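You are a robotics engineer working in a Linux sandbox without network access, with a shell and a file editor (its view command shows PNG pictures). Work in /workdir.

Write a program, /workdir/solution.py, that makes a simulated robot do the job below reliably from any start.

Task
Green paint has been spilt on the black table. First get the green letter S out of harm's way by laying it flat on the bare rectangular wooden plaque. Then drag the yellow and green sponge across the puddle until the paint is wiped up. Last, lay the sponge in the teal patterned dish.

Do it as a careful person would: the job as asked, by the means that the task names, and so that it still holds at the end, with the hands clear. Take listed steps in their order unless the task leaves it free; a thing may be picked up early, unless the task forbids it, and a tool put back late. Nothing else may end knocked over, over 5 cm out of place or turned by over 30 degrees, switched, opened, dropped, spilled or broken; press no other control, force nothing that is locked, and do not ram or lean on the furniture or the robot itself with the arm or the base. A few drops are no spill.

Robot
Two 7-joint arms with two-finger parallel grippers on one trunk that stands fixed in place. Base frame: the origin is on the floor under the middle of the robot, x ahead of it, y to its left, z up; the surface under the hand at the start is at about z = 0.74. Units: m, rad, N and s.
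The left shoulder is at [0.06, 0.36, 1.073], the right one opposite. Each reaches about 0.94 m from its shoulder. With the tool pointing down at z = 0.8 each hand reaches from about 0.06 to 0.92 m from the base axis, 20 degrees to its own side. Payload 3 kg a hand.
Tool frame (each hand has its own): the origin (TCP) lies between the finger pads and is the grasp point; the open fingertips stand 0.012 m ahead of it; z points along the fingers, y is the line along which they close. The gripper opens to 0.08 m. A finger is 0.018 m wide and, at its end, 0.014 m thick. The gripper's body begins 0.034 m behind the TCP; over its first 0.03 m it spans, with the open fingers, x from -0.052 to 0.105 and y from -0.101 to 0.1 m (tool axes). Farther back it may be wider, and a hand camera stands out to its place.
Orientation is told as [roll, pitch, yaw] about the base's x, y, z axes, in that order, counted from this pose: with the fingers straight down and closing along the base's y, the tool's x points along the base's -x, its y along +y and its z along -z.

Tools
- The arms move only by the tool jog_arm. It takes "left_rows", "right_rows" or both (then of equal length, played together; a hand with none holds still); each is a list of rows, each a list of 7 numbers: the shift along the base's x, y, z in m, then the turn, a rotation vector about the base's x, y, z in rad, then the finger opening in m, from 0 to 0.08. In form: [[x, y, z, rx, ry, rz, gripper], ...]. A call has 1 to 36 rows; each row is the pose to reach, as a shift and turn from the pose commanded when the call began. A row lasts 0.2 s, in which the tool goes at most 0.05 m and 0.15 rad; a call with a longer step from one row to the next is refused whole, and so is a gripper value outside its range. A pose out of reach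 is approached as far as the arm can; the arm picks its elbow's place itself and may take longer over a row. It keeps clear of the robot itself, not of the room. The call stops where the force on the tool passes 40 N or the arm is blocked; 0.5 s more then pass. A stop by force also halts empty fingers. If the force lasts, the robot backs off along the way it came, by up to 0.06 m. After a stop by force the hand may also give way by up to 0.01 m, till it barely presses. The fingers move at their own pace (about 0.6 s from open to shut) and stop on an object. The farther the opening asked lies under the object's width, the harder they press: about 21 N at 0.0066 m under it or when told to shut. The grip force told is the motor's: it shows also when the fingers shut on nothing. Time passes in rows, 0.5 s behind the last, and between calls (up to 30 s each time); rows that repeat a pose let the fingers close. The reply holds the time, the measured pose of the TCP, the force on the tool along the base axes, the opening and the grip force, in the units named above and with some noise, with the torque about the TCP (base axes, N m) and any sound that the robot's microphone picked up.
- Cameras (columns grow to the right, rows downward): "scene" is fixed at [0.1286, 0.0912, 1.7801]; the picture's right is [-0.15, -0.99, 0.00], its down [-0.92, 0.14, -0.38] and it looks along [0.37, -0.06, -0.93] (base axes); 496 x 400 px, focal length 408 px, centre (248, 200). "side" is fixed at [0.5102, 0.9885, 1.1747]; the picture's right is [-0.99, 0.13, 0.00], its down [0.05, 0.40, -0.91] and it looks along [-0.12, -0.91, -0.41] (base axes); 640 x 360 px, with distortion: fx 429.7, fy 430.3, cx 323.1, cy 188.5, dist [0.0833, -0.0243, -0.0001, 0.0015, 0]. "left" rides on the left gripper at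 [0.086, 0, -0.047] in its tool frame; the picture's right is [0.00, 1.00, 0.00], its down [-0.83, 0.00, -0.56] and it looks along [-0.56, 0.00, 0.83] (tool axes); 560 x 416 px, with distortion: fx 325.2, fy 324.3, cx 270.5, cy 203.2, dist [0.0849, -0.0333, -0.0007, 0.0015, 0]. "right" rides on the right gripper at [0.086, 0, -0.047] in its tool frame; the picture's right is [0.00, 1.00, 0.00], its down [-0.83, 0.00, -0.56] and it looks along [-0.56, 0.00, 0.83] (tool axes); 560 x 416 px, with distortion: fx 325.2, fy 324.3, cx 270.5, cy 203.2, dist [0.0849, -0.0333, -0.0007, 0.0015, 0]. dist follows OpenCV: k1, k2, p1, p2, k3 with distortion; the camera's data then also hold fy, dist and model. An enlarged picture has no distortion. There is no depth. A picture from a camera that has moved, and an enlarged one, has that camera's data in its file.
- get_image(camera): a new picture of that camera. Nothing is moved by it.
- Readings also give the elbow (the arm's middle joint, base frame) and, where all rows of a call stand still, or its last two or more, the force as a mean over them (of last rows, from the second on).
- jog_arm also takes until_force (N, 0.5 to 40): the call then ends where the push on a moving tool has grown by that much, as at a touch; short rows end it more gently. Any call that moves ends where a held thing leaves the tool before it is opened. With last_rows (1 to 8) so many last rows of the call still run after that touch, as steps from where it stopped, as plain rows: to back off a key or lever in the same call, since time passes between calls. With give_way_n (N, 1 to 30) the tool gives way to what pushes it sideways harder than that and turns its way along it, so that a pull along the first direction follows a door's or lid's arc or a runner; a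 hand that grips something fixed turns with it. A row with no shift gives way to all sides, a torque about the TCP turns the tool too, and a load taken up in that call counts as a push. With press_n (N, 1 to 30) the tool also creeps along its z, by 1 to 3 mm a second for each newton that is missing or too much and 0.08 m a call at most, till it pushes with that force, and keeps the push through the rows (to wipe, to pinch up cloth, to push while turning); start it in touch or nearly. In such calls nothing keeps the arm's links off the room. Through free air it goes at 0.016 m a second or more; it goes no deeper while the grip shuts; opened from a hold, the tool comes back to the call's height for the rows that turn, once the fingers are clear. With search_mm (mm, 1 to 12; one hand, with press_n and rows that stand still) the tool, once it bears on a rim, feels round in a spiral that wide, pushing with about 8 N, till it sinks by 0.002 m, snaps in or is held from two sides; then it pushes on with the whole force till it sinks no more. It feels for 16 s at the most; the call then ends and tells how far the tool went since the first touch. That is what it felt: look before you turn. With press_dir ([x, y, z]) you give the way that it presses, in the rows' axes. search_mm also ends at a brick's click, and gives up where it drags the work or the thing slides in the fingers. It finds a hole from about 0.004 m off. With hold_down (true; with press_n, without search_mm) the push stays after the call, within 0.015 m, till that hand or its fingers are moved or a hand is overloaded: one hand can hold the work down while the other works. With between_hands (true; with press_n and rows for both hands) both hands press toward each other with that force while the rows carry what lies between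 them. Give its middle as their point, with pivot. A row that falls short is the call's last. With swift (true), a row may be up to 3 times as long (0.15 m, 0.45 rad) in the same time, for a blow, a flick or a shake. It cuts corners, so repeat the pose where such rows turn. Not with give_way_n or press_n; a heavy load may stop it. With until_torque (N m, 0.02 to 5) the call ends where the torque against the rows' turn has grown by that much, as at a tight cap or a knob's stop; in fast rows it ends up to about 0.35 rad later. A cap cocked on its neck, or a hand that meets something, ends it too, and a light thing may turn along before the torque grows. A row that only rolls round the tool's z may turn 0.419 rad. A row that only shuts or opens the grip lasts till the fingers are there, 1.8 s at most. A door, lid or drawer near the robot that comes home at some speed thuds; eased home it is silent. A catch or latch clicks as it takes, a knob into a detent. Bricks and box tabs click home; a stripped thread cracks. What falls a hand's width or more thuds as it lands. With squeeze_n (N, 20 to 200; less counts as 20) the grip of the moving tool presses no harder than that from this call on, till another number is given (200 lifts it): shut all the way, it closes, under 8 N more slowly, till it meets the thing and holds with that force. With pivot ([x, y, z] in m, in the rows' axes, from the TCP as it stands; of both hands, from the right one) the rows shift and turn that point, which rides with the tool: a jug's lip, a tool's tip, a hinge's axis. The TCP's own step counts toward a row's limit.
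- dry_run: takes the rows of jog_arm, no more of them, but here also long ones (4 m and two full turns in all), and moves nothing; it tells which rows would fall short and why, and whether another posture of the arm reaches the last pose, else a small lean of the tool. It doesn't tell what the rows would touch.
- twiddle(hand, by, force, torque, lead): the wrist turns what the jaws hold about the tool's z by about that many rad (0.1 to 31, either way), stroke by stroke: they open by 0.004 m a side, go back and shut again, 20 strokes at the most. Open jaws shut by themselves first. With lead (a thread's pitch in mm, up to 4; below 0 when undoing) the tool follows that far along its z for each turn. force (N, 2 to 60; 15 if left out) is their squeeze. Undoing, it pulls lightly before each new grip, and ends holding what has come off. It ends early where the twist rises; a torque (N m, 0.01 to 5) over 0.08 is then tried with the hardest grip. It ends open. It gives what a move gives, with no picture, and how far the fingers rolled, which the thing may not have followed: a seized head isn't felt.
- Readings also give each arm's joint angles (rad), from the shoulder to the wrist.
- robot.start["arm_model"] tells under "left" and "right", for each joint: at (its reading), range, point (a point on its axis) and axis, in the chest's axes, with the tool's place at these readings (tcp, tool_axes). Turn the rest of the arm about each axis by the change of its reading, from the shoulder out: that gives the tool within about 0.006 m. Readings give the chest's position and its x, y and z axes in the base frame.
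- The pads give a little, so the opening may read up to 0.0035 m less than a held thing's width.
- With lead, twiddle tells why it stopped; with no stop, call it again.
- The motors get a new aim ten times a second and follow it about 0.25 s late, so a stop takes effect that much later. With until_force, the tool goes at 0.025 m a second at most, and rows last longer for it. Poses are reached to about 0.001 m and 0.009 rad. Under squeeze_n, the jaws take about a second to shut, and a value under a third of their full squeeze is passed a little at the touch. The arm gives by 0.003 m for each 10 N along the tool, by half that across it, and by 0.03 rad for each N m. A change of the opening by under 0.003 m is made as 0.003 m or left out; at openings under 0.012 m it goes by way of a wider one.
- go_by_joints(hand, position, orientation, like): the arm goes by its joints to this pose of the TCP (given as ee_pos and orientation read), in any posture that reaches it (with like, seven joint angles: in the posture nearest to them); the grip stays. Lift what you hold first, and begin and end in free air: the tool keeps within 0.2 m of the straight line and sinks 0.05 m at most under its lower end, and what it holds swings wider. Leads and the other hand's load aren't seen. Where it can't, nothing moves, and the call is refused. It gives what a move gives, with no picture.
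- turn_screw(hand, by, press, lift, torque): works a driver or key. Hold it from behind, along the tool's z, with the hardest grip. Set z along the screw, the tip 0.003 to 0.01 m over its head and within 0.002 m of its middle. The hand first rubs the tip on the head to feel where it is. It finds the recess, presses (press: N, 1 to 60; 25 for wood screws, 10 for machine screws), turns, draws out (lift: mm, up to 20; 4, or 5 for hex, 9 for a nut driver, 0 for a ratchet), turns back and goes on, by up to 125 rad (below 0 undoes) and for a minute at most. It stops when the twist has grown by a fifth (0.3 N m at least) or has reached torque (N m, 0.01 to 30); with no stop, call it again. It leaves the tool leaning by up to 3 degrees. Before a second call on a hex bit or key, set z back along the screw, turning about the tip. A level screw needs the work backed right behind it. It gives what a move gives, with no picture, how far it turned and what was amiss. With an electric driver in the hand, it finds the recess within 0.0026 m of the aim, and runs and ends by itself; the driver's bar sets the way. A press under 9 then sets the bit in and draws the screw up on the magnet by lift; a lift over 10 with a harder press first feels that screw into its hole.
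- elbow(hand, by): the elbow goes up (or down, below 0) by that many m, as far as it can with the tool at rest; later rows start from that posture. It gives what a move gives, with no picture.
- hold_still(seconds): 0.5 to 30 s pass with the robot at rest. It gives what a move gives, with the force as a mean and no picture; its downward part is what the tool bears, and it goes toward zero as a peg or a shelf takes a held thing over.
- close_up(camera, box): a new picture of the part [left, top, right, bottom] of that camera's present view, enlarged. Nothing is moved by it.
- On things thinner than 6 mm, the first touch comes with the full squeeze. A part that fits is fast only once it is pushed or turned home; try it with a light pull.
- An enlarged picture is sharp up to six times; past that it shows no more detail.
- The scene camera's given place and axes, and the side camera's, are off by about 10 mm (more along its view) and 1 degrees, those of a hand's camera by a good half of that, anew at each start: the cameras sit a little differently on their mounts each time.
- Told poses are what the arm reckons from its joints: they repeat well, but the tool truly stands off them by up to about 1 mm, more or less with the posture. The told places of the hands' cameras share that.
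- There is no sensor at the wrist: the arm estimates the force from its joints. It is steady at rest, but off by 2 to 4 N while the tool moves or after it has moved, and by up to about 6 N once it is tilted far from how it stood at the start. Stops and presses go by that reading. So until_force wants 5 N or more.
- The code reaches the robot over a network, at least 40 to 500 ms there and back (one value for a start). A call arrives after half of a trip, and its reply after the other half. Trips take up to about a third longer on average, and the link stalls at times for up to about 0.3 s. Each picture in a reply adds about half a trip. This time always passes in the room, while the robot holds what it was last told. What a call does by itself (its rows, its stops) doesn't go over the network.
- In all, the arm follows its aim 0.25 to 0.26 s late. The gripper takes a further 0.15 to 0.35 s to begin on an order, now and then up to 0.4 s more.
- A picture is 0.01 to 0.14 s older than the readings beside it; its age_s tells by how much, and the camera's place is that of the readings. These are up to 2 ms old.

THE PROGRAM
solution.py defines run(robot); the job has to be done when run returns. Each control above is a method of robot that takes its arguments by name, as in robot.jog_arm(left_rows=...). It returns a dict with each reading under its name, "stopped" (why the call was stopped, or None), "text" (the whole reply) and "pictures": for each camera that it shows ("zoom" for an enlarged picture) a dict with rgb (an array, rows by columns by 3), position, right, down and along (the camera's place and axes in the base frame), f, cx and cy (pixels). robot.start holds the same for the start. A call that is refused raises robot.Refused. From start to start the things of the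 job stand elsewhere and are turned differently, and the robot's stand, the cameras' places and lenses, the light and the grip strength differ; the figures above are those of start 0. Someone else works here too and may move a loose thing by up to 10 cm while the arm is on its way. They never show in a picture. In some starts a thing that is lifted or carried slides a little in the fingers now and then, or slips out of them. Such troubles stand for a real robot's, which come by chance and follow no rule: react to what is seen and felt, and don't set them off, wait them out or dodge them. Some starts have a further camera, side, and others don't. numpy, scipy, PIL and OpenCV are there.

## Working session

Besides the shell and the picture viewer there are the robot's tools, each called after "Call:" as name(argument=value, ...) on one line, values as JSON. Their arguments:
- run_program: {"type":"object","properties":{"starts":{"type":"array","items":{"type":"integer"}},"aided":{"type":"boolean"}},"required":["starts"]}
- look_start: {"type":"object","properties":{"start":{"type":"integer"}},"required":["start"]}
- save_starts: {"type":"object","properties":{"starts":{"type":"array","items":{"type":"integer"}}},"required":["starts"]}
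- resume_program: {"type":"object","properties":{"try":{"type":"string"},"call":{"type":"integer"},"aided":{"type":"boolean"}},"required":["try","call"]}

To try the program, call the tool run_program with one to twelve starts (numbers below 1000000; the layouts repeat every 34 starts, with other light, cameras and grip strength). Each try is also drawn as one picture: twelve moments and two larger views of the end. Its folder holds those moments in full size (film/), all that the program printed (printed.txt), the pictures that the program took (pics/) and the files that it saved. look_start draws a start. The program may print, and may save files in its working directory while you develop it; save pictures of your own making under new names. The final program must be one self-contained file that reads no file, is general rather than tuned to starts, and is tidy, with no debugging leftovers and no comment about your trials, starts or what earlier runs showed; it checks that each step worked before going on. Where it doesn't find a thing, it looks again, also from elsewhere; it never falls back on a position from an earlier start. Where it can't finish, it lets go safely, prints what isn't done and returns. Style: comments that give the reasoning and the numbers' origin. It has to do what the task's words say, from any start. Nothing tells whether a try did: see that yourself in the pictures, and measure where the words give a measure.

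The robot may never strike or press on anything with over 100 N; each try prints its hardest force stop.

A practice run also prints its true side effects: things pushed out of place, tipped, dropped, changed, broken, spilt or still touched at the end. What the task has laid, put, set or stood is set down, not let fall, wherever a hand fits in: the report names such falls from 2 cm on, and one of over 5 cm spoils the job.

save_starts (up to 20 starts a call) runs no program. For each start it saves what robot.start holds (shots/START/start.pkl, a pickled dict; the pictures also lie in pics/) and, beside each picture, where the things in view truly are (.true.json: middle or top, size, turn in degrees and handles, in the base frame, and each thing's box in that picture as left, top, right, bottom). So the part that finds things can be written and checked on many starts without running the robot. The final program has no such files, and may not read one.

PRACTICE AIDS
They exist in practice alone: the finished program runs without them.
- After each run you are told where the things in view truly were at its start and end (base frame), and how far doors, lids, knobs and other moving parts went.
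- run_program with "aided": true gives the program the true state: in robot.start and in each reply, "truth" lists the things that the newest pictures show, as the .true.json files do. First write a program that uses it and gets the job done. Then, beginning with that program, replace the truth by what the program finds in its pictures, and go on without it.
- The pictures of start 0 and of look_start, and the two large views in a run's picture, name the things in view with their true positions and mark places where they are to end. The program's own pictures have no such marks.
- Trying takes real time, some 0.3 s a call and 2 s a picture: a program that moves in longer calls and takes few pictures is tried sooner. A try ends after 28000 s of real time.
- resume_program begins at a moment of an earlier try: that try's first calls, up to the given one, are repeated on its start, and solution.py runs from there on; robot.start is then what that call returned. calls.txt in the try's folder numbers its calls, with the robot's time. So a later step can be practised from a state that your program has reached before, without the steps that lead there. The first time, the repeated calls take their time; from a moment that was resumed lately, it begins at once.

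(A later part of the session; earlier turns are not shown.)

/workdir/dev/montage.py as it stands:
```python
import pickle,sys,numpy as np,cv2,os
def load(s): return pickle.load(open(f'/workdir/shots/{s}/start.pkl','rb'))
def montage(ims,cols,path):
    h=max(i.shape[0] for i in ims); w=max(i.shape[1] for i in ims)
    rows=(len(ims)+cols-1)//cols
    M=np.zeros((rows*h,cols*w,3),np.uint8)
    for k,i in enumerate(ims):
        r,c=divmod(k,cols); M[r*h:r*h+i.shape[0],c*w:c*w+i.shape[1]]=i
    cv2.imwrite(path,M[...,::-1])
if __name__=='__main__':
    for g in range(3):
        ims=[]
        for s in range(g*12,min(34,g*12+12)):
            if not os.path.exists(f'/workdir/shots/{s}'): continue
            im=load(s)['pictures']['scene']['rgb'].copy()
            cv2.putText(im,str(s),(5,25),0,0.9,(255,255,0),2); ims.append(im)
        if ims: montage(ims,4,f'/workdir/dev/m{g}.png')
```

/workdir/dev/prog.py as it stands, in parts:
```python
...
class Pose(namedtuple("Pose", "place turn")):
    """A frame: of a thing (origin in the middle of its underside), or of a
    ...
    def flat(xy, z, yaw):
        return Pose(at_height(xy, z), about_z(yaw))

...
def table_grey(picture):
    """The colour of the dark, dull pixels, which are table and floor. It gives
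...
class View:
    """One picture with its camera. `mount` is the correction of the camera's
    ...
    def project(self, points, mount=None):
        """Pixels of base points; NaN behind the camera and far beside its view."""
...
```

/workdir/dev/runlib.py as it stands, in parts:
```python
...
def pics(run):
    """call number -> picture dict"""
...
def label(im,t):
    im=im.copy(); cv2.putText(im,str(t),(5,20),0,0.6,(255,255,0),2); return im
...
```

Call:
run_program(starts=[204,205,206,207,208,209,210,211,212,213,214,215], aided=false)

```text
start 204: the program ran to its end; ended at 481 s after 185 calls; force stops 0; side effects: none; picture: runs/023_start204/film.png
truly, at the start (base frame, m): daisy letter middle [0.688, 0.074, 0.758], turned -90.0 degrees; bare plaque middle [0.458, 0.456, 0.749], turned 49.0 degrees; sponge middle [0.438, -0.03, 0.756]; patterned dish top [0.472, -0.286, 0.745], turned -56.0 degrees; stencilled serif letter middle [0.563, 0.207, 0.755], turned -90.0 degrees; filler crumb middle [0.519, 0.252, 0.741], turned -90.0 degrees; mosaic letter middle [0.668, 0.373, 0.755], turned -90.0 degrees; tub lid middle [0.754, 0.211, 0.789], turned -144.0 degrees; filler tub middle [0.754, 0.211, 0.765], turned -144.0 degrees; patterned dish middle [0.472, -0.286, 0.75], turned -56.0 degrees; flowered mug middle [0.761, -0.095, 0.791], turned -154.0 degrees; stencilled tee letter middle [0.665, 0.499, 0.755], turned -90.0 degrees; filler crumb middle [0.662, -0.032, 0.741], turned -39.0 degrees; jar lid middle [0.878, 0.133, 0.805], turned -97.0 degrees; mint paint jar middle [0.878, 0.133, 0.775], turned -97.0 degrees; jar lid middle [0.917, 0.384, 0.819], turned -155.0 degrees
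truly, at the end (base frame, m): daisy letter middle [0.457, 0.455, 0.776], turned -42.0 degrees; bare plaque middle [0.458, 0.456, 0.749], turned 49.0 degrees; sponge middle [0.473, -0.286, 0.761]; patterned dish top [0.472, -0.286, 0.745], turned -56.0 degrees; filler crumb middle [0.586, 0.589, 0.741], turned 14.0 degrees; stencilled tee letter middle [0.665, 0.499, 0.755], turned -90.0 degrees; mosaic letter middle [0.668, 0.373, 0.755], turned -90.0 degrees; patterned dish middle [0.472, -0.286, 0.75], turned -56.0 degrees
truly, parts that move: phone cover turns from 0 (shut) to 175 (open) degrees: -0 at the start, -0 to -0 on the way, -0 at the end
the letter S has moved
Done.

start 205: the program ran to its end; ended at 393 s after 155 calls; force stops 0; side effects: none; picture: runs/023_start205/film.png
truly, at the start (base frame, m): daisy letter middle [0.688, 0.024, 0.758], turned -90.0 degrees; bare plaque middle [0.494, 0.396, 0.749], turned 71.0 degrees; sponge middle [0.489, -0.09, 0.756]; patterned dish top [0.514, -0.388, 0.745], turned 85.0 degrees; mosaic letter middle [0.668, 0.323, 0.755], turned -90.0 degrees; stencilled serif letter middle [0.563, 0.157, 0.755], turned -90.0 degrees; tub lid middle [0.754, 0.161, 0.789], turned -144.0 degrees; stencilled tee letter middle [0.665, 0.449, 0.755], turned -90.0 degrees; filler tub middle [0.754, 0.161, 0.765], turned -144.0 degrees; patterned dish middle [0.514, -0.388, 0.75], turned 85.0 degrees; jar lid middle [0.917, 0.334, 0.819], turned -155.0 degrees; flowered mug middle [0.761, -0.145, 0.791], turned -154.0 degrees; sage paint jar middle [0.917, 0.334, 0.782], turned -155.0 degrees; jar lid middle [0.878, 0.083, 0.805], turned -97.0 degrees; filler crumb middle [0.662, -0.082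, 0.741], turned -39.0 degrees; mint paint jar middle [0.878, 0.083, 0.775], turned -97.0 degrees
truly, at the end (base frame, m): daisy letter middle [0.493, 0.397, 0.776], turned -18.0 degrees; bare plaque middle [0.494, 0.396, 0.749], turned 71.0 degrees; sponge middle [0.509, -0.429, 0.761]; patterned dish top [0.513, -0.388, 0.745], turned 85.0 degrees; filler crumb middle [0.586, 0.539, 0.741], turned 14.0 degrees; patterned dish middle [0.513, -0.388, 0.75], turned 85.0 degrees; stencilled tee letter middle [0.665, 0.449, 0.755], turned -90.0 degrees
truly, parts that move: phone cover turns from 0 (shut) to 175 (open) degrees: -0 at the start, -0 to -0 on the way, -0 at the end
Done.

start 206: the program ran to its end; ended at 519 s after 212 calls; force stops 0; side effects: none; picture: runs/023_start206/film.png
truly, at the start (base frame, m): daisy letter middle [0.72, 0.062, 0.758], turned -83.0 degrees; bare plaque middle [0.468, 0.409, 0.749], turned -121.0 degrees; sponge middle [0.458, -0.111, 0.756]; patterned dish top [0.483, -0.348, 0.745], turned 16.0 degrees; patterned dish middle [0.483, -0.348, 0.75], turned 16.0 degrees; stencilled serif letter middle [0.563, 0.206, 0.755], turned -90.0 degrees; flowered mug middle [0.761, -0.095, 0.791], turned -154.0 degrees; filler crumb middle [0.519, 0.252, 0.741], turned -90.0 degrees; filler crumb middle [0.662, -0.032, 0.741], turned -39.0 degrees; mosaic letter middle [0.668, 0.372, 0.755], turned -90.0 degrees; tub lid middle [0.754, 0.21, 0.789], turned -144.0 degrees; filler tub middle [0.754, 0.21, 0.765], turned -144.0 degrees; stencilled tee letter middle [0.665, 0.499, 0.755], turned -90.0 degrees; jar lid middle [0.878, 0.132, 0.805], turned -97.0 degrees; mint paint jar middle [0.878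, 0.132, 0.775], turned -97.0 degrees; jar lid middle [0.917, 0.384, 0.819], turned -155.0 degrees
truly, at the end (base frame, m): daisy letter middle [0.467, 0.411, 0.776], turned -29.0 degrees; bare plaque middle [0.469, 0.409, 0.749], turned -121.0 degrees; sponge middle [0.483, -0.348, 0.761]; patterned dish top [0.483, -0.348, 0.745], turned 16.0 degrees; stencilled tee letter middle [0.665, 0.499, 0.755], turned -90.0 degrees; patterned dish middle [0.483, -0.348, 0.75], turned 16.0 degrees; mosaic letter middle [0.668, 0.372, 0.755], turned -90.0 degrees
truly, parts that move: phone cover turns from 0 (shut) to 175 (open) degrees: -0 at the start, -0 to -0 on the way, -0 at the end
the letter S slipped out of the fingers
the letter S slipped out of the fingers
Done.

start 207: the program ran to its end; ended at 352 s after 144 calls; force stops 0; side effects: none; picture: runs/023_start207/film.png
truly, at the start (base frame, m): daisy letter middle [0.638, 0.024, 0.758], turned -90.0 degrees; bare plaque middle [0.405, 0.422, 0.749], turned 179.0 degrees; sponge middle [0.372, -0.119, 0.756]; patterned dish top [0.4, -0.325, 0.745], turned 102.0 degrees; patterned dish middle [0.4, -0.325, 0.75], turned 102.0 degrees; flowered mug middle [0.711, -0.145, 0.791], turned -154.0 degrees; mosaic letter middle [0.618, 0.322, 0.755], turned -90.0 degrees; filler crumb middle [0.612, -0.082, 0.741], turned -39.0 degrees; stencilled serif letter middle [0.513, 0.156, 0.755], turned -90.0 degrees; filler crumb middle [0.469, 0.202, 0.741], turned -90.0 degrees; tub lid middle [0.704, 0.16, 0.789], turned -144.0 degrees; stencilled tee letter middle [0.615, 0.449, 0.755], turned -90.0 degrees; filler tub middle [0.704, 0.16, 0.765], turned -144.0 degrees; painted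 crate middle [0.88, -0.389, 0.829], turned -150.0 degrees; jar lid middle [0.867, 0.334, 0.819], turned -155.0 degrees; jar lid middle [0.828, 0.082, 0.805], turned -97.0 degrees
truly, at the end (base frame, m): daisy letter middle [0.404, 0.423, 0.776], turned -89.0 degrees; bare plaque middle [0.405, 0.422, 0.749], turned 179.0 degrees; sponge middle [0.401, -0.324, 0.761]; patterned dish top [0.4, -0.325, 0.745], turned 102.0 degrees; filler crumb middle [0.536, 0.539, 0.741], turned 14.0 degrees; stencilled tee letter middle [0.615, 0.449, 0.755], turned -90.0 degrees; patterned dish middle [0.4, -0.325, 0.75], turned 102.0 degrees; mosaic letter middle [0.618, 0.322, 0.755], turned -90.0 degrees
truly, parts that move: phone cover turns from 0 (shut) to 175 (open) degrees: -0 at the start, -0 to -0 on the way, -0 at the end
Done.

start 208: the program ran to its end; ended at 364 s after 149 calls; force stops 0; side effects: none; picture: runs/023_start208/film.png
truly, at the start (base frame, m): daisy letter middle [0.688, 0.024, 0.758], turned -90.0 degrees; bare plaque middle [0.467, 0.421, 0.749], turned -109.0 degrees; sponge middle [0.511, -0.165, 0.756]; patterned dish top [0.471, -0.422, 0.745], turned 107.0 degrees; stencilled serif letter middle [0.563, 0.157, 0.755], turned -90.0 degrees; filler crumb middle [0.519, 0.202, 0.741], turned -90.0 degrees; patterned dish middle [0.471, -0.422, 0.75], turned 107.0 degrees; mosaic letter middle [0.668, 0.323, 0.755], turned -90.0 degrees; tub lid middle [0.754, 0.161, 0.789], turned -144.0 degrees; filler tub middle [0.754, 0.161, 0.765], turned -144.0 degrees; flowered mug middle [0.761, -0.145, 0.791], turned -154.0 degrees; stencilled tee letter middle [0.665, 0.449, 0.755], turned -90.0 degrees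; filler crumb middle [0.662, -0.082, 0.741], turned -39.0 degrees; jar lid middle [0.878, 0.083, 0.805], turned -97.0 degrees; mint paint jar middle [0.878, 0.083, 0.775], turned -97.0 degrees; jar lid middle [0.917, 0.334, 0.819], turned -155.0 degrees
truly, at the end (base frame, m): daisy letter middle [0.467, 0.422, 0.776], turned -16.0 degrees; bare plaque middle [0.467, 0.421, 0.749], turned -108.0 degrees; sponge middle [0.472, -0.419, 0.761]; patterned dish top [0.471, -0.422, 0.745], turned 108.0 degrees; filler crumb middle [0.586, 0.539, 0.741], turned 14.0 degrees; patterned dish middle [0.471, -0.422, 0.75], turned 108.0 degrees; stencilled tee letter middle [0.665, 0.449, 0.755], turned -90.0 degrees
truly, parts that move: phone cover turns from 0 (shut) to 175 (open) degrees: -0 at the start, -0 to -0 on the way, -0 at the end
Done.

start 209: the program ran to its end; ended at 385 s after 150 calls; force stops 0; side effects: none; picture: runs/023_start209/film.png
truly, at the start (base frame, m): daisy letter middle [0.688, 0.024, 0.758], turned -90.0 degrees; bare plaque middle [0.465, 0.34, 0.749], turned -94.0 degrees; sponge middle [0.512, -0.115, 0.756]; patterned dish top [0.445, -0.286, 0.745], turned -92.0 degrees; patterned dish middle [0.445, -0.286, 0.75], turned -92.0 degrees; flowered mug middle [0.761, -0.145, 0.791], turned -154.0 degrees; filler crumb middle [0.662, -0.082, 0.741], turned -39.0 degrees; filler crumb middle [0.519, 0.202, 0.741], turned -90.0 degrees; stencilled serif letter middle [0.563, 0.157, 0.755], turned -90.0 degrees; mosaic letter middle [0.668, 0.323, 0.755], turned -90.0 degrees; painted crate middle [0.93, -0.389, 0.829], turned -150.0 degrees; tub lid middle [0.754, 0.161, 0.789], turned -144.0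 degrees; stencilled tee letter middle [0.665, 0.449, 0.755], turned -90.0 degrees; filler tub middle [0.754, 0.161, 0.765], turned -144.0 degrees
truly, at the end (base frame, m): daisy letter middle [0.463, 0.341, 0.776], turned -1.0 degrees; bare plaque middle [0.465, 0.34, 0.749], turned -94.0 degrees; sponge middle [0.445, -0.283, 0.761]; patterned dish top [0.445, -0.286, 0.745], turned -92.0 degrees; stencilled tee letter middle [0.665, 0.449, 0.755], turned -90.0 degrees; patterned dish middle [0.445, -0.286, 0.75], turned -92.0 degrees
truly, parts that move: phone cover turns from 0 (shut) to 175 (open) degrees: -0 at the start, -0 to -0 on the way, -0 at the end
Done.

start 210: the program ran to its end; ended at 424 s after 159 calls; force stops 0; side effects: none; picture: runs/023_start210/film.png
truly, at the start (base frame, m): daisy letter middle [0.738, -0.026, 0.758], turned -90.0 degrees; bare plaque middle [0.519, 0.319, 0.749], turned 29.0 degrees; sponge middle [0.489, -0.134, 0.756]; patterned dish top [0.548, -0.353, 0.745], turned 78.0 degrees; stencilled serif letter middle [0.613, 0.106, 0.755], turned -90.0 degrees; filler crumb middle [0.569, 0.152, 0.741], turned -90.0 degrees; mosaic letter middle [0.718, 0.272, 0.755], turned -90.0 degrees; patterned dish middle [0.548, -0.353, 0.75], turned 78.0 degrees; tub lid middle [0.804, 0.11, 0.789], turned -144.0 degrees; filler crumb middle [0.712, -0.132, 0.741], turned -39.0 degrees; filler tub middle [0.804, 0.11, 0.765], turned -144.0 degrees; flowered mug middle [0.811, -0.195, 0.791], turned -154.0 degrees; stencilled tee letter middle [0.715, 0.399, 0.755], turned -90.0 degrees; jar lid middle [0.928, 0.032, 0.805], turned -97.0 degrees
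truly, at the end (base frame, m): daisy letter middle [0.519, 0.32, 0.776], turned -57.0 degrees; bare plaque middle [0.519, 0.319, 0.749], turned 29.0 degrees; sponge middle [0.549, -0.354, 0.761]; patterned dish top [0.548, -0.353, 0.745], turned 78.0 degrees; patterned dish middle [0.548, -0.353, 0.75], turned 78.0 degrees
truly, parts that move: phone cover turns from 0 (shut) to 175 (open) degrees: -0 at the start, -0 to -0 on the way, -0 at the end
Done.

start 211: the program ran to its end; ended at 377 s after 155 calls; force stops 0; side effects: none; picture: runs/023_start211/film.png
truly, at the start (base frame, m): daisy letter middle [0.688, 0.024, 0.758], turned -90.0 degrees; bare plaque middle [0.447, 0.42, 0.749], turned -92.0 degrees; sponge middle [0.426, -0.094, 0.756]; patterned dish top [0.502, -0.337, 0.745], turned 98.0 degrees; stencilled serif letter middle [0.563, 0.157, 0.755], turned -90.0 degrees; flowered mug middle [0.761, -0.145, 0.791], turned -154.0 degrees; filler crumb middle [0.519, 0.202, 0.741], turned -90.0 degrees; tub lid middle [0.754, 0.161, 0.789], turned -144.0 degrees; filler crumb middle [0.662, -0.082, 0.741], turned -39.0 degrees; mosaic letter middle [0.668, 0.323, 0.755], turned -90.0 degrees; patterned dish middle [0.502, -0.337, 0.75], turned 98.0 degrees; filler tub middle [0.754, 0.161, 0.765], turned -144.0 degrees; stencilled tee letter middle [0.665, 0.449, 0.755], turned -90.0 degrees; jar lid middle [0.878, 0.083, 0.805], turned -97.0 degrees; mint paint jar middle [0.878, 0.083, 0.775], turned -97.0 degrees; jar lid middle [0.917, 0.334, 0.819], turned -155.0 degrees
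truly, at the end (base frame, m): daisy letter middle [0.446, 0.419, 0.776], turned 0.0 degrees; bare plaque middle [0.447, 0.42, 0.749], turned -92.0 degrees; sponge middle [0.502, -0.338, 0.761]; patterned dish top [0.502, -0.337, 0.745], turned 98.0 degrees; filler crumb middle [0.586, 0.539, 0.741], turned 14.0 degrees; stencilled tee letter middle [0.665, 0.449, 0.755], turned -90.0 degrees; patterned dish middle [0.502, -0.337, 0.75], turned 98.0 degrees
truly, parts that move: phone cover turns from 0 (shut) to 175 (open) degrees: -0 at the start, -0 to -0 on the way, -0 at the end
Done.

start 212: the program ran to its end; ended at 430 s after 181 calls; force stops 0; side effects: none; picture: runs/023_start212/film.png
truly, at the start (base frame, m): daisy letter middle [0.638, 0.024, 0.758], turned -90.0 degrees; bare plaque middle [0.44, 0.37, 0.749], turned -90.0 degrees; sponge middle [0.429, -0.142, 0.756]; patterned dish top [0.459, -0.39, 0.745], turned -67.0 degrees; tub lid middle [0.704, 0.161, 0.789], turned -144.0 degrees; stencilled serif letter middle [0.513, 0.157, 0.755], turned -90.0 degrees; flowered mug middle [0.711, -0.145, 0.791], turned -154.0 degrees; patterned dish middle [0.459, -0.39, 0.75], turned -67.0 degrees; filler tub middle [0.704, 0.161, 0.765], turned -144.0 degrees; mosaic letter middle [0.618, 0.323, 0.755], turned -90.0 degrees; jar lid middle [0.828, 0.083, 0.805], turned -97.0 degrees; filler crumb middle [0.612, -0.082, 0.741], turned -39.0 degrees; mint paint jar middle [0.828, 0.083, 0.775], turned -97.0 degrees; painted crate middle [0.88, -0.389, 0.829], turned -150.0 degrees; jar lid middle [0.867, 0.334, 0.819], turned -155.0 degrees; stencilled tee letter middle [0.615, 0.449, 0.755], turned -90.0 degrees
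truly, at the end (base frame, m): daisy letter middle [0.439, 0.371, 0.776], turned 3.0 degrees; bare plaque middle [0.44, 0.37, 0.749], turned -90.0 degrees; sponge middle [0.455, -0.377, 0.761]; patterned dish top [0.459, -0.39, 0.745], turned -67.0 degrees; patterned dish middle [0.459, -0.39, 0.75], turned -67.0 degrees; stencilled tee letter middle [0.615, 0.449, 0.755], turned -90.0 degrees; mosaic letter middle [0.618, 0.323, 0.755], turned -90.0 degrees
truly, parts that move: phone cover turns from 0 (shut) to 175 (open) degrees: -0 at the start, -0 to -0 on the way, -0 at the end
the letter S has moved
Done.

start 213: the program ran to its end; ended at 436 s after 157 calls; force stops 0; side effects: none; picture: runs/023_start213/film.png
truly, at the start (base frame, m): daisy letter middle [0.563, 0.017, 0.758], turned -93.0 degrees; bare plaque middle [0.381, 0.34, 0.749], turned 85.0 degrees; sponge middle [0.349, -0.122, 0.756]; patterned dish top [0.398, -0.374, 0.745], turned 83.0 degrees; flowered mug middle [0.661, -0.145, 0.791], turned -154.0 degrees; tub lid middle [0.654, 0.161, 0.789], turned -144.0 degrees; patterned dish middle [0.398, -0.374, 0.75], turned 83.0 degrees; stencilled serif letter middle [0.463, 0.157, 0.755], turned -90.0 degrees; filler tub middle [0.654, 0.161, 0.765], turned -144.0 degrees; painted crate middle [0.83, -0.389, 0.829], turned -150.0 degrees; mosaic letter middle [0.568, 0.323, 0.755], turned -90.0 degrees; filler crumb middle [0.562, -0.082, 0.741], turned -39.0 degrees; jar lid middle [0.778, 0.083, 0.805], turned -97.0 degrees; mint paint jar middle [0.778, 0.083, 0.775], turned -97.0 degrees; bottle cap middle [0.895, 0.049, 0.934], turned -119.0 degrees; jar lid middle [0.817, 0.334, 0.819], turned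 -155.0 degrees
truly, at the end (base frame, m): daisy letter middle [0.378, 0.341, 0.776], turned -3.0 degrees; bare plaque middle [0.381, 0.34, 0.749], turned 85.0 degrees; sponge middle [0.398, -0.374, 0.761]; patterned dish top [0.398, -0.374, 0.745], turned 83.0 degrees; stencilled tee letter middle [0.565, 0.449, 0.755], turned -90.0 degrees; patterned dish middle [0.398, -0.374, 0.75], turned 83.0 degrees; mosaic letter middle [0.568, 0.323, 0.755], turned -90.0 degrees
truly, parts that move: phone cover turns from 0 (shut) to 175 (open) degrees: -0 at the start, -0 to -0 on the way, -0 at the end
Done.

start 214: the program ran to its end; ended at 372 s after 151 calls; force stops 0; side effects: none; picture: runs/023_start214/film.png
truly, at the start (base frame, m): daisy letter middle [0.743, 0.014, 0.758], turned -89.0 degrees; bare plaque middle [0.51, 0.339, 0.749], turned 12.0 degrees; sponge middle [0.594, -0.173, 0.756]; patterned dish top [0.561, -0.38, 0.745], turned 95.0 degrees; stencilled serif letter middle [0.613, 0.157, 0.755], turned -90.0 degrees; filler crumb middle [0.569, 0.202, 0.741], turned -90.0 degrees; mosaic letter middle [0.718, 0.323, 0.755], turned -90.0 degrees; tub lid middle [0.804, 0.161, 0.789], turned -144.0 degrees; filler tub middle [0.804, 0.161, 0.765], turned -144.0 degrees; patterned dish middle [0.561, -0.38, 0.75], turned 95.0 degrees; stencilled tee letter middle [0.715, 0.449, 0.755], turned -90.0 degrees; flowered mug middle [0.811, -0.145, 0.791], turned -154.0 degrees; filler crumb middle [0.712, -0.082, 0.741], turned -39.0 degrees; jar lid middle [0.928, 0.083, 0.805], turned -97.0 degrees; mint paint jar middle [0.928, 0.083, 0.775], turned -97.0 degrees
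truly, at the end (base frame, m): daisy letter middle [0.509, 0.342, 0.776], turned -76.0 degrees; bare plaque middle [0.51, 0.339, 0.749], turned 12.0 degrees; sponge middle [0.558, -0.337, 0.761]; patterned dish top [0.561, -0.38, 0.745], turned 95.0 degrees; patterned dish middle [0.561, -0.38, 0.75], turned 95.0 degrees; stencilled tee letter middle [0.715, 0.449, 0.755], turned -90.0 degrees
truly, parts that move: phone cover turns from 0 (shut) to 175 (open) degrees: -0 at the start, -0 to -0 on the way, -0 at the end
Done.

start 215: the program ran to its end; ended at 1198 s after 513 calls; force stops 0; side effects: sponge was laid on the spill, not wiped over it; picture: runs/023_start215/film.png
truly, at the start (base frame, m): daisy letter middle [0.677, 0.054, 0.758], turned -77.0 degrees; bare plaque middle [0.451, 0.391, 0.749], turned -179.0 degrees; sponge middle [0.517, -0.118, 0.756]; patterned dish top [0.474, -0.271, 0.745], turned 7.0 degrees; flowered mug middle [0.761, -0.095, 0.791], turned -154.0 degrees; filler crumb middle [0.662, -0.032, 0.741], turned -39.0 degrees; patterned dish middle [0.474, -0.271, 0.75], turned 7.0 degrees; stencilled serif letter middle [0.563, 0.206, 0.755], turned -90.0 degrees; filler crumb middle [0.519, 0.252, 0.741], turned -90.0 degrees; tub lid middle [0.754, 0.21, 0.789], turned -144.0 degrees; mosaic letter middle [0.668, 0.372, 0.755], turned -90.0 degrees; filler tub middle [0.754, 0.21, 0.765], turned -144.0 degrees; painted crate middle [0.93, -0.339, 0.829], turned -150.0 degrees; jar lid middle [0.878, 0.132, 0.805], turned -97.0 degrees; stencilled tee letter middle [0.665, 0.499, 0.755], turned -90.0 degrees; mint paint jar middle [0.878, 0.132, 0.775], turned -97.0 degrees
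truly, at the end (base frame, m): daisy letter middle [0.677, 0.054, 0.758], turned -77.0 degrees; bare plaque middle [0.451, 0.391, 0.749], turned -179.0 degrees; sponge middle [0.517, -0.118, 0.756]; patterned dish top [0.474, -0.271, 0.745], turned 7.0 degrees; stencilled tee letter middle [0.665, 0.499, 0.755], turned -90.0 degrees; mosaic letter middle [0.668, 0.372, 0.755], turned -90.0 degrees; patterned dish middle [0.474, -0.271, 0.75], turned 7.0 degrees
truly, parts that move: phone cover turns from 0 (shut) to 175 (open) degrees: -0 at the start, -0 to -0 on the way, -0 at the end
the plaque was not found
the letter S was not found
the plaque was not found
the plaque was not found
the plaque was not found
the plaque was not found
the plaque was not found
the plaque was not found
the letter S was not found
the letter S was not found
Not done: the letter S is not on the plaque; the paint is not all wiped up; the sponge is not in the dish
```

```bash
cd /workdir/dev && head -60 ../runs/023_start215/calls.txt | cut -c1-160; python - <<'E'
from runlib import *
P=pics('023_start215')
ks=sorted(P)[:12]
montage([label(cv2.resize(P[k]['rgb'],(560,416)),f"{k} {P[k]['cam']}") for k in ks],3,'/workdir/dev/a.png')
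E
```

```text
1 3.0 s jog_arm
2 6.3 s jog_arm
3 6.4 s get_image
4 11.1 s jog_arm
5 11.2 s get_image
6 14.8 s jog_arm
7 14.9 s get_image
8 19.2 s jog_arm
9 19.2 s get_image
10 27.8 s jog_arm
11 29.1 s jog_arm
12 29.2 s get_image
13 33.2 s jog_arm
14 33.3 s get_image
15 37.3 s jog_arm
16 37.4 s get_image
17 41.4 s jog_arm
18 41.5 s get_image
19 45.5 s jog_arm
20 45.5 s get_image
21 54.6 s jog_arm
22 56.6 s jog_arm
23 56.7 s get_image
24 59.6 s jog_arm
25 59.6 s get_image
26 63.9 s jog_arm
27 64.0 s get_image
28 72.6 s jog_arm
29 75.5 s jog_arm
30 75.6 s get_image
31 79.6 s jog_arm
32 79.7 s get_image
33 83.7 s jog_arm
34 83.8 s get_image
35 87.8 s jog_arm
36 88.0 s get_image
37 92.0 s jog_arm
38 92.1 s get_image
39 101.2 s jog_arm
40 102.4 s jog_arm
41 102.4 s get_image
42 105.9 s jog_arm
43 106.0 s get_image
44 109.7 s jog_arm
45 109.8 s get_image
46 117.2 s jog_arm
47 117.3 s get_image
48 119.6 s jog_arm
49 120.7 s jog_arm
50 120.8 s get_image
51 123.3 s jog_arm
52 123.3 s get_image
53 126.6 s jog_arm
54 126.7 s get_image
55 130.7 s jog_arm
56 130.8 s get_image
57 134.8 s jog_arm
58 134.8 s get_image
59 138.9 s jog_arm
60 138.9 s get_image
```

View /workdir/dev/a.png

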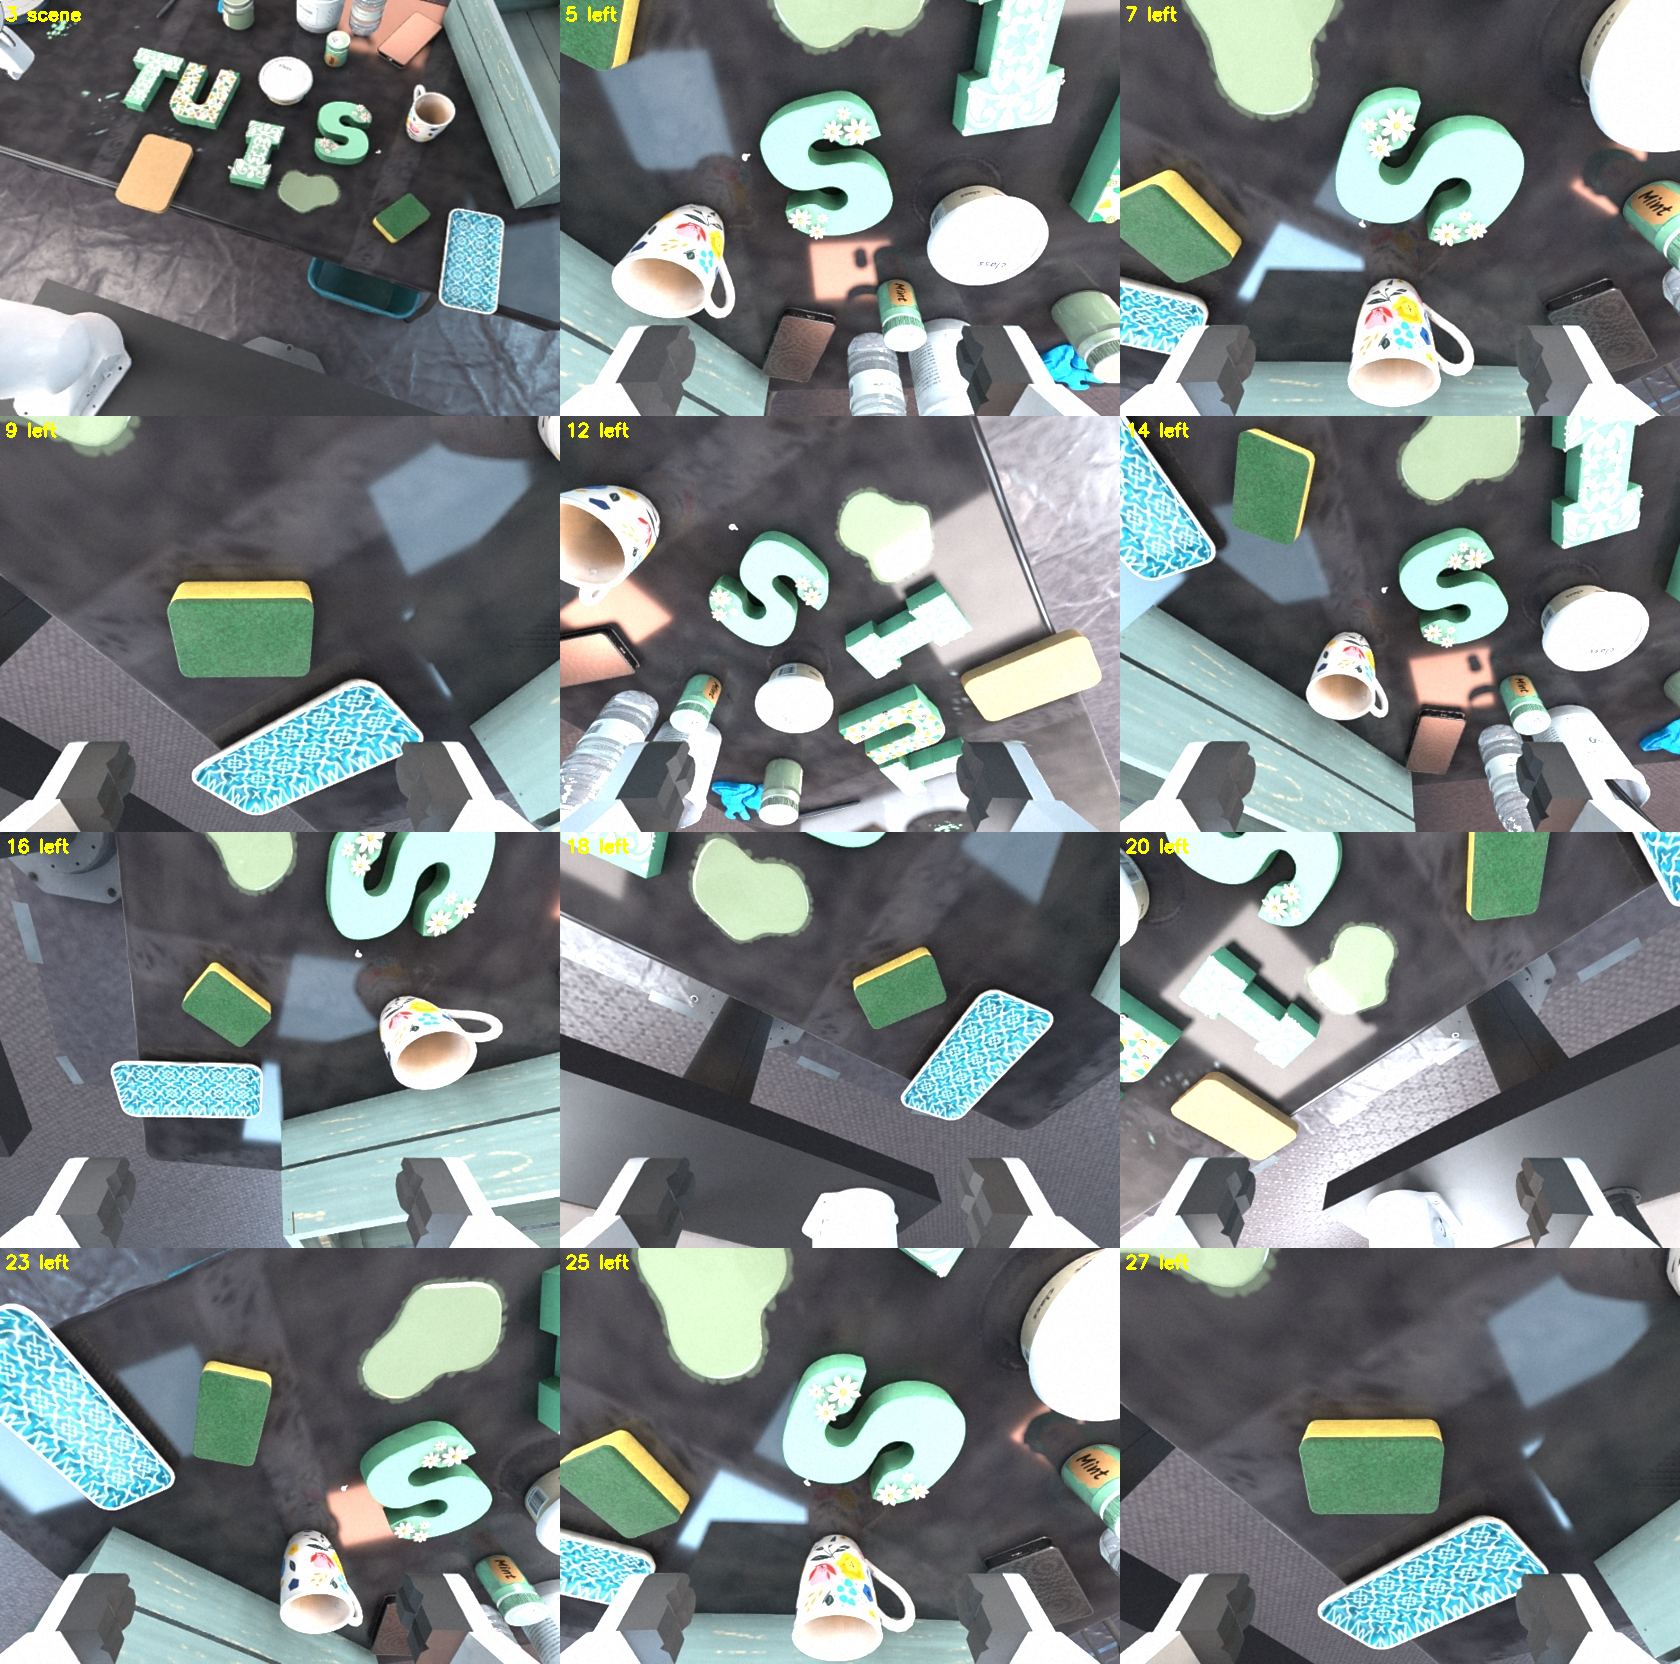

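```bash
cd /workdir/dev && python - <<'E'
from runlib import *
import prog as P
pp=pics('023_start215')
S=P.Pose.flat([0.677,0.054],.74,np.radians(13)); PL=P.Pose.flat([0.451,0.391],.74,np.radians(-89))
ims=[]
for k in sorted(pp)[:45]:
    v=P.View(pp[k],np.zeros(6))
    out=f"{k} {pp[k]['cam']} grey {P.table_grey(pp[k]).round()} "
    for nm,pt in (('S',[0.677,0.054,.77]),('plaque',[0.451,0.391,.758]),('sponge',[.517,-.118,.773]),('paint',[.55,.05,.74])):
        px=v.project(np.array(pt)).round()
        if np.isfinite(px).all() and 3<px[0]<v.green.shape[1]-4 and 3<px[1]<v.green.shape[0]-4:
            x,y=px.astype(int); sl=(slice(y-3,y+4),slice(x-3,x+4))
            out+=f"| {nm} {np.median(pp[k]['rgb'][sl].reshape(-1,3),axis=0).astype(int)} g{np.median(v.green[sl]):.2f} w{np.median(v.warm[sl]):.2f} "
    print(out)
ks=sorted(pp)[12:36]
montage([label(cv2.resize(pp[k]['rgb'],(400,297)),f"{k} {pp[k]['cam']}") for k in ks],4,'/workdir/dev/a.png')
E
```

```text
3 scene grey [68. 67. 71.] | S [173 243 205] g0.28 w-0.11 | plaque [252 202 149] g0.03 w0.51 | sponge [ 64 114  75] g0.48 w-0.09 | paint [163 181 149] g0.17 w0.10 
5 left grey [74. 73. 77.] | S [221 255 255] g0.10 w-0.10 | paint [215 239 201] g0.17 w0.09 
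7 left grey [72. 71. 75.] | S [223 255 255] g0.10 w-0.09 | sponge [105 156 121] g0.35 w-0.09 | paint [219 244 206] g0.17 w0.09 
9 left grey [76. 75. 79.] | sponge [ 92 150 110] g0.42 w-0.10 
12 left grey [87. 86. 90.] | S [235 255 255] g0.07 w-0.05 | plaque [255 255 223] g0.10 w0.15 | paint [235 255 221] g0.14 w0.08 
14 left grey [74. 72. 76.] | S [212 255 255] g0.12 w-0.14 | sponge [ 80 139  96] g0.47 w-0.11 | paint [211 234 197] g0.17 w0.08 
16 left grey [84. 84. 88.] | S [221 255 255] g0.10 w-0.09 | sponge [ 85 146 103] g0.46 w-0.10 | paint [216 241 203] g0.17 w0.10 
18 left grey [74. 73. 78.] | sponge [ 84 141 100] g0.44 w-0.09 | paint [212 237 199] g0.17 w0.10 
20 left grey [88. 87. 92.] | plaque [255 255 216] g0.10 w0.19 | sponge [ 90 153 108] g0.46 w-0.10 | paint [236 255 223] g0.13 w0.09 
23 left grey [76. 74. 79.] | S [212 255 254] g0.12 w-0.13 | sponge [ 82 142 100] g0.47 w-0.11 | paint [211 234 198] g0.17 w0.09 
25 left grey [76. 74. 78.] | S [231 255 255] g0.08 w-0.06 | sponge [110 162 126] g0.34 w-0.09 | paint [227 253 212] g0.17 w0.09 
27 left grey [73. 72. 76.] | sponge [ 89 147 107] g0.42 w-0.10 
30 left grey [97. 94. 99.] | plaque [255 255 210] g0.13 w0.19 
32 left grey [92. 90. 95.] 
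34 left grey [78. 76. 80.] | S [201 255 251] g0.15 w-0.17 | sponge [108 152 123] g0.30 w-0.08 | paint [255 255 255] g0.04 w0.03 
36 left grey [82. 82. 86.] | S [219 255 254] g0.10 w-0.09 | plaque [255 255 217] g0.10 w0.19 | sponge [120 166 135] g0.28 w-0.06 | paint [203 231 194] g0.18 w0.09 
38 left grey [82. 82. 86.] | plaque [255 255 200] g0.13 w0.25 
41 left grey [76. 75. 79.] | S [225 255 255] g0.09 w-0.08 | paint [221 246 206] g0.17 w0.09 
43 left grey [75. 74. 78.] | S [233 255 255] g0.08 w-0.04 | sponge [114 167 131] g0.34 w-0.07 | paint [230 254 216] g0.16 w0.09 
45 left grey [68. 67. 72.] | S [213 255 255] g0.12 w-0.12 | sponge [119 160 134] g0.26 w-0.06 | paint [201 227 191] g0.18 w0.09 
47 left grey [88. 85. 90.] | plaque [255 255 199] g0.16 w0.24 
50 scene grey [71. 70. 74.] | S [179 251 213] g0.27 w-0.12 | plaque [255 209 154] g0.05 w0.48 | sponge [ 67 119  80] g0.48 w-0.09 | paint [170 188 155] g0.17 w0.10 
52 left grey [93. 90. 95.] | plaque [255 255 209] g0.13 w0.20 
54 left grey [79. 77. 81.] | S [214 254 254] g0.11 w-0.13 | plaque [254 255 202] g0.14 w0.23 | paint [215 239 203] g0.16 w0.08 
56 left grey [80. 78. 82.] | S [228 255 255] g0.09 w-0.07 | sponge [ 86 150 104] g0.47 w-0.12 | paint [227 252 213] g0.17 w0.08 
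58 left grey [80. 79. 83.] | S [210 255 255] g0.12 w-0.13 | sponge [ 81 137  97] g0.45 w-0.10 | paint [203 227 192] g0.17 w0.09 
60 left grey [78. 78. 82.] | sponge [ 88 148 105] g0.45 w-0.10 | paint [223 248 208] g0.17 w0.10 
62 left grey [80. 79. 84.] | plaque [255 255 197] g0.14 w0.27 | sponge [ 79 137  96] g0.47 w-0.10 | paint [217 241 206] g0.16 w0.09 
65 left grey [91. 89. 94.] | plaque [255 254 208] g0.13 w0.21 
67 left grey [ 99.  96. 101.] | plaque [255 255 217] g0.11 w0.16 
69 left grey [84. 81. 86.] 
71 left grey [78. 77. 81.] | S [202 255 252] g0.15 w-0.17 | sponge [111 155 126] g0.29 w-0.07 | paint [255 255 255] g0.04 w0.03 
73 left grey [86. 86. 90.] | S [228 255 254] g0.08 w-0.05 | plaque [255 254 227] g0.08 w0.15 | sponge [124 172 141] g0.28 w-0.07 | paint [215 244 205] g0.17 w0.09 
75 left grey [85. 85. 89.] | plaque [255 255 206] g0.12 w0.23 
78 left grey [82. 79. 84.] 
80 left grey [76. 75. 80.] | S [197 255 247] g0.17 w-0.16 
88 left grey [73. 71. 75.] | S [219 255 255] g0.11 w-0.11 | paint [215 241 203] g0.17 w0.08 
90 left grey [69. 69. 73.] | S [216 254 255] g0.11 w-0.10 | sponge [116 160 131] g0.28 w-0.06 | paint [207 233 195] g0.18 w0.10 
93 scene grey [70. 70. 73.] | S [177 249 210] g0.27 w-0.12 | plaque [255 212 156] g0.05 w0.47 | sponge [ 66 117  79] g0.47 w-0.10 | paint [170 188 156] g0.17 w0.10 
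95 left grey [77. 76. 80.] | S [230 255 255] g0.08 w-0.07 | paint [223 249 208] g0.18 w0.09 
97 left grey [71. 70. 75.] | S [223 255 255] g0.10 w-0.08 | sponge [115 116 116] g0.03 w0.03 | paint [224 251 212] g0.17 w0.09 
99 left grey [85. 83. 87.] | S [228 255 254] g0.09 w-0.07 | plaque [254 254 215] g0.11 w0.18 | paint [229 254 216] g0.16 w0.08 
101 left grey [79. 77. 81.] | S [223 255 255] g0.10 w-0.09 | sponge [ 84 146 101] g0.47 w-0.11 | paint [222 247 209] g0.17 w0.08 
103 left grey [83. 82. 87.] | S [219 255 255] g0.10 w-0.09 | sponge [ 86 149 104] g0.46 w-0.11 | paint [211 235 199] g0.17 w0.10 
105 left grey [79. 78. 83.] | sponge [ 92 153 108] g0.44 w-0.09 | paint [224 249 209] g0.17 w0.10 
```

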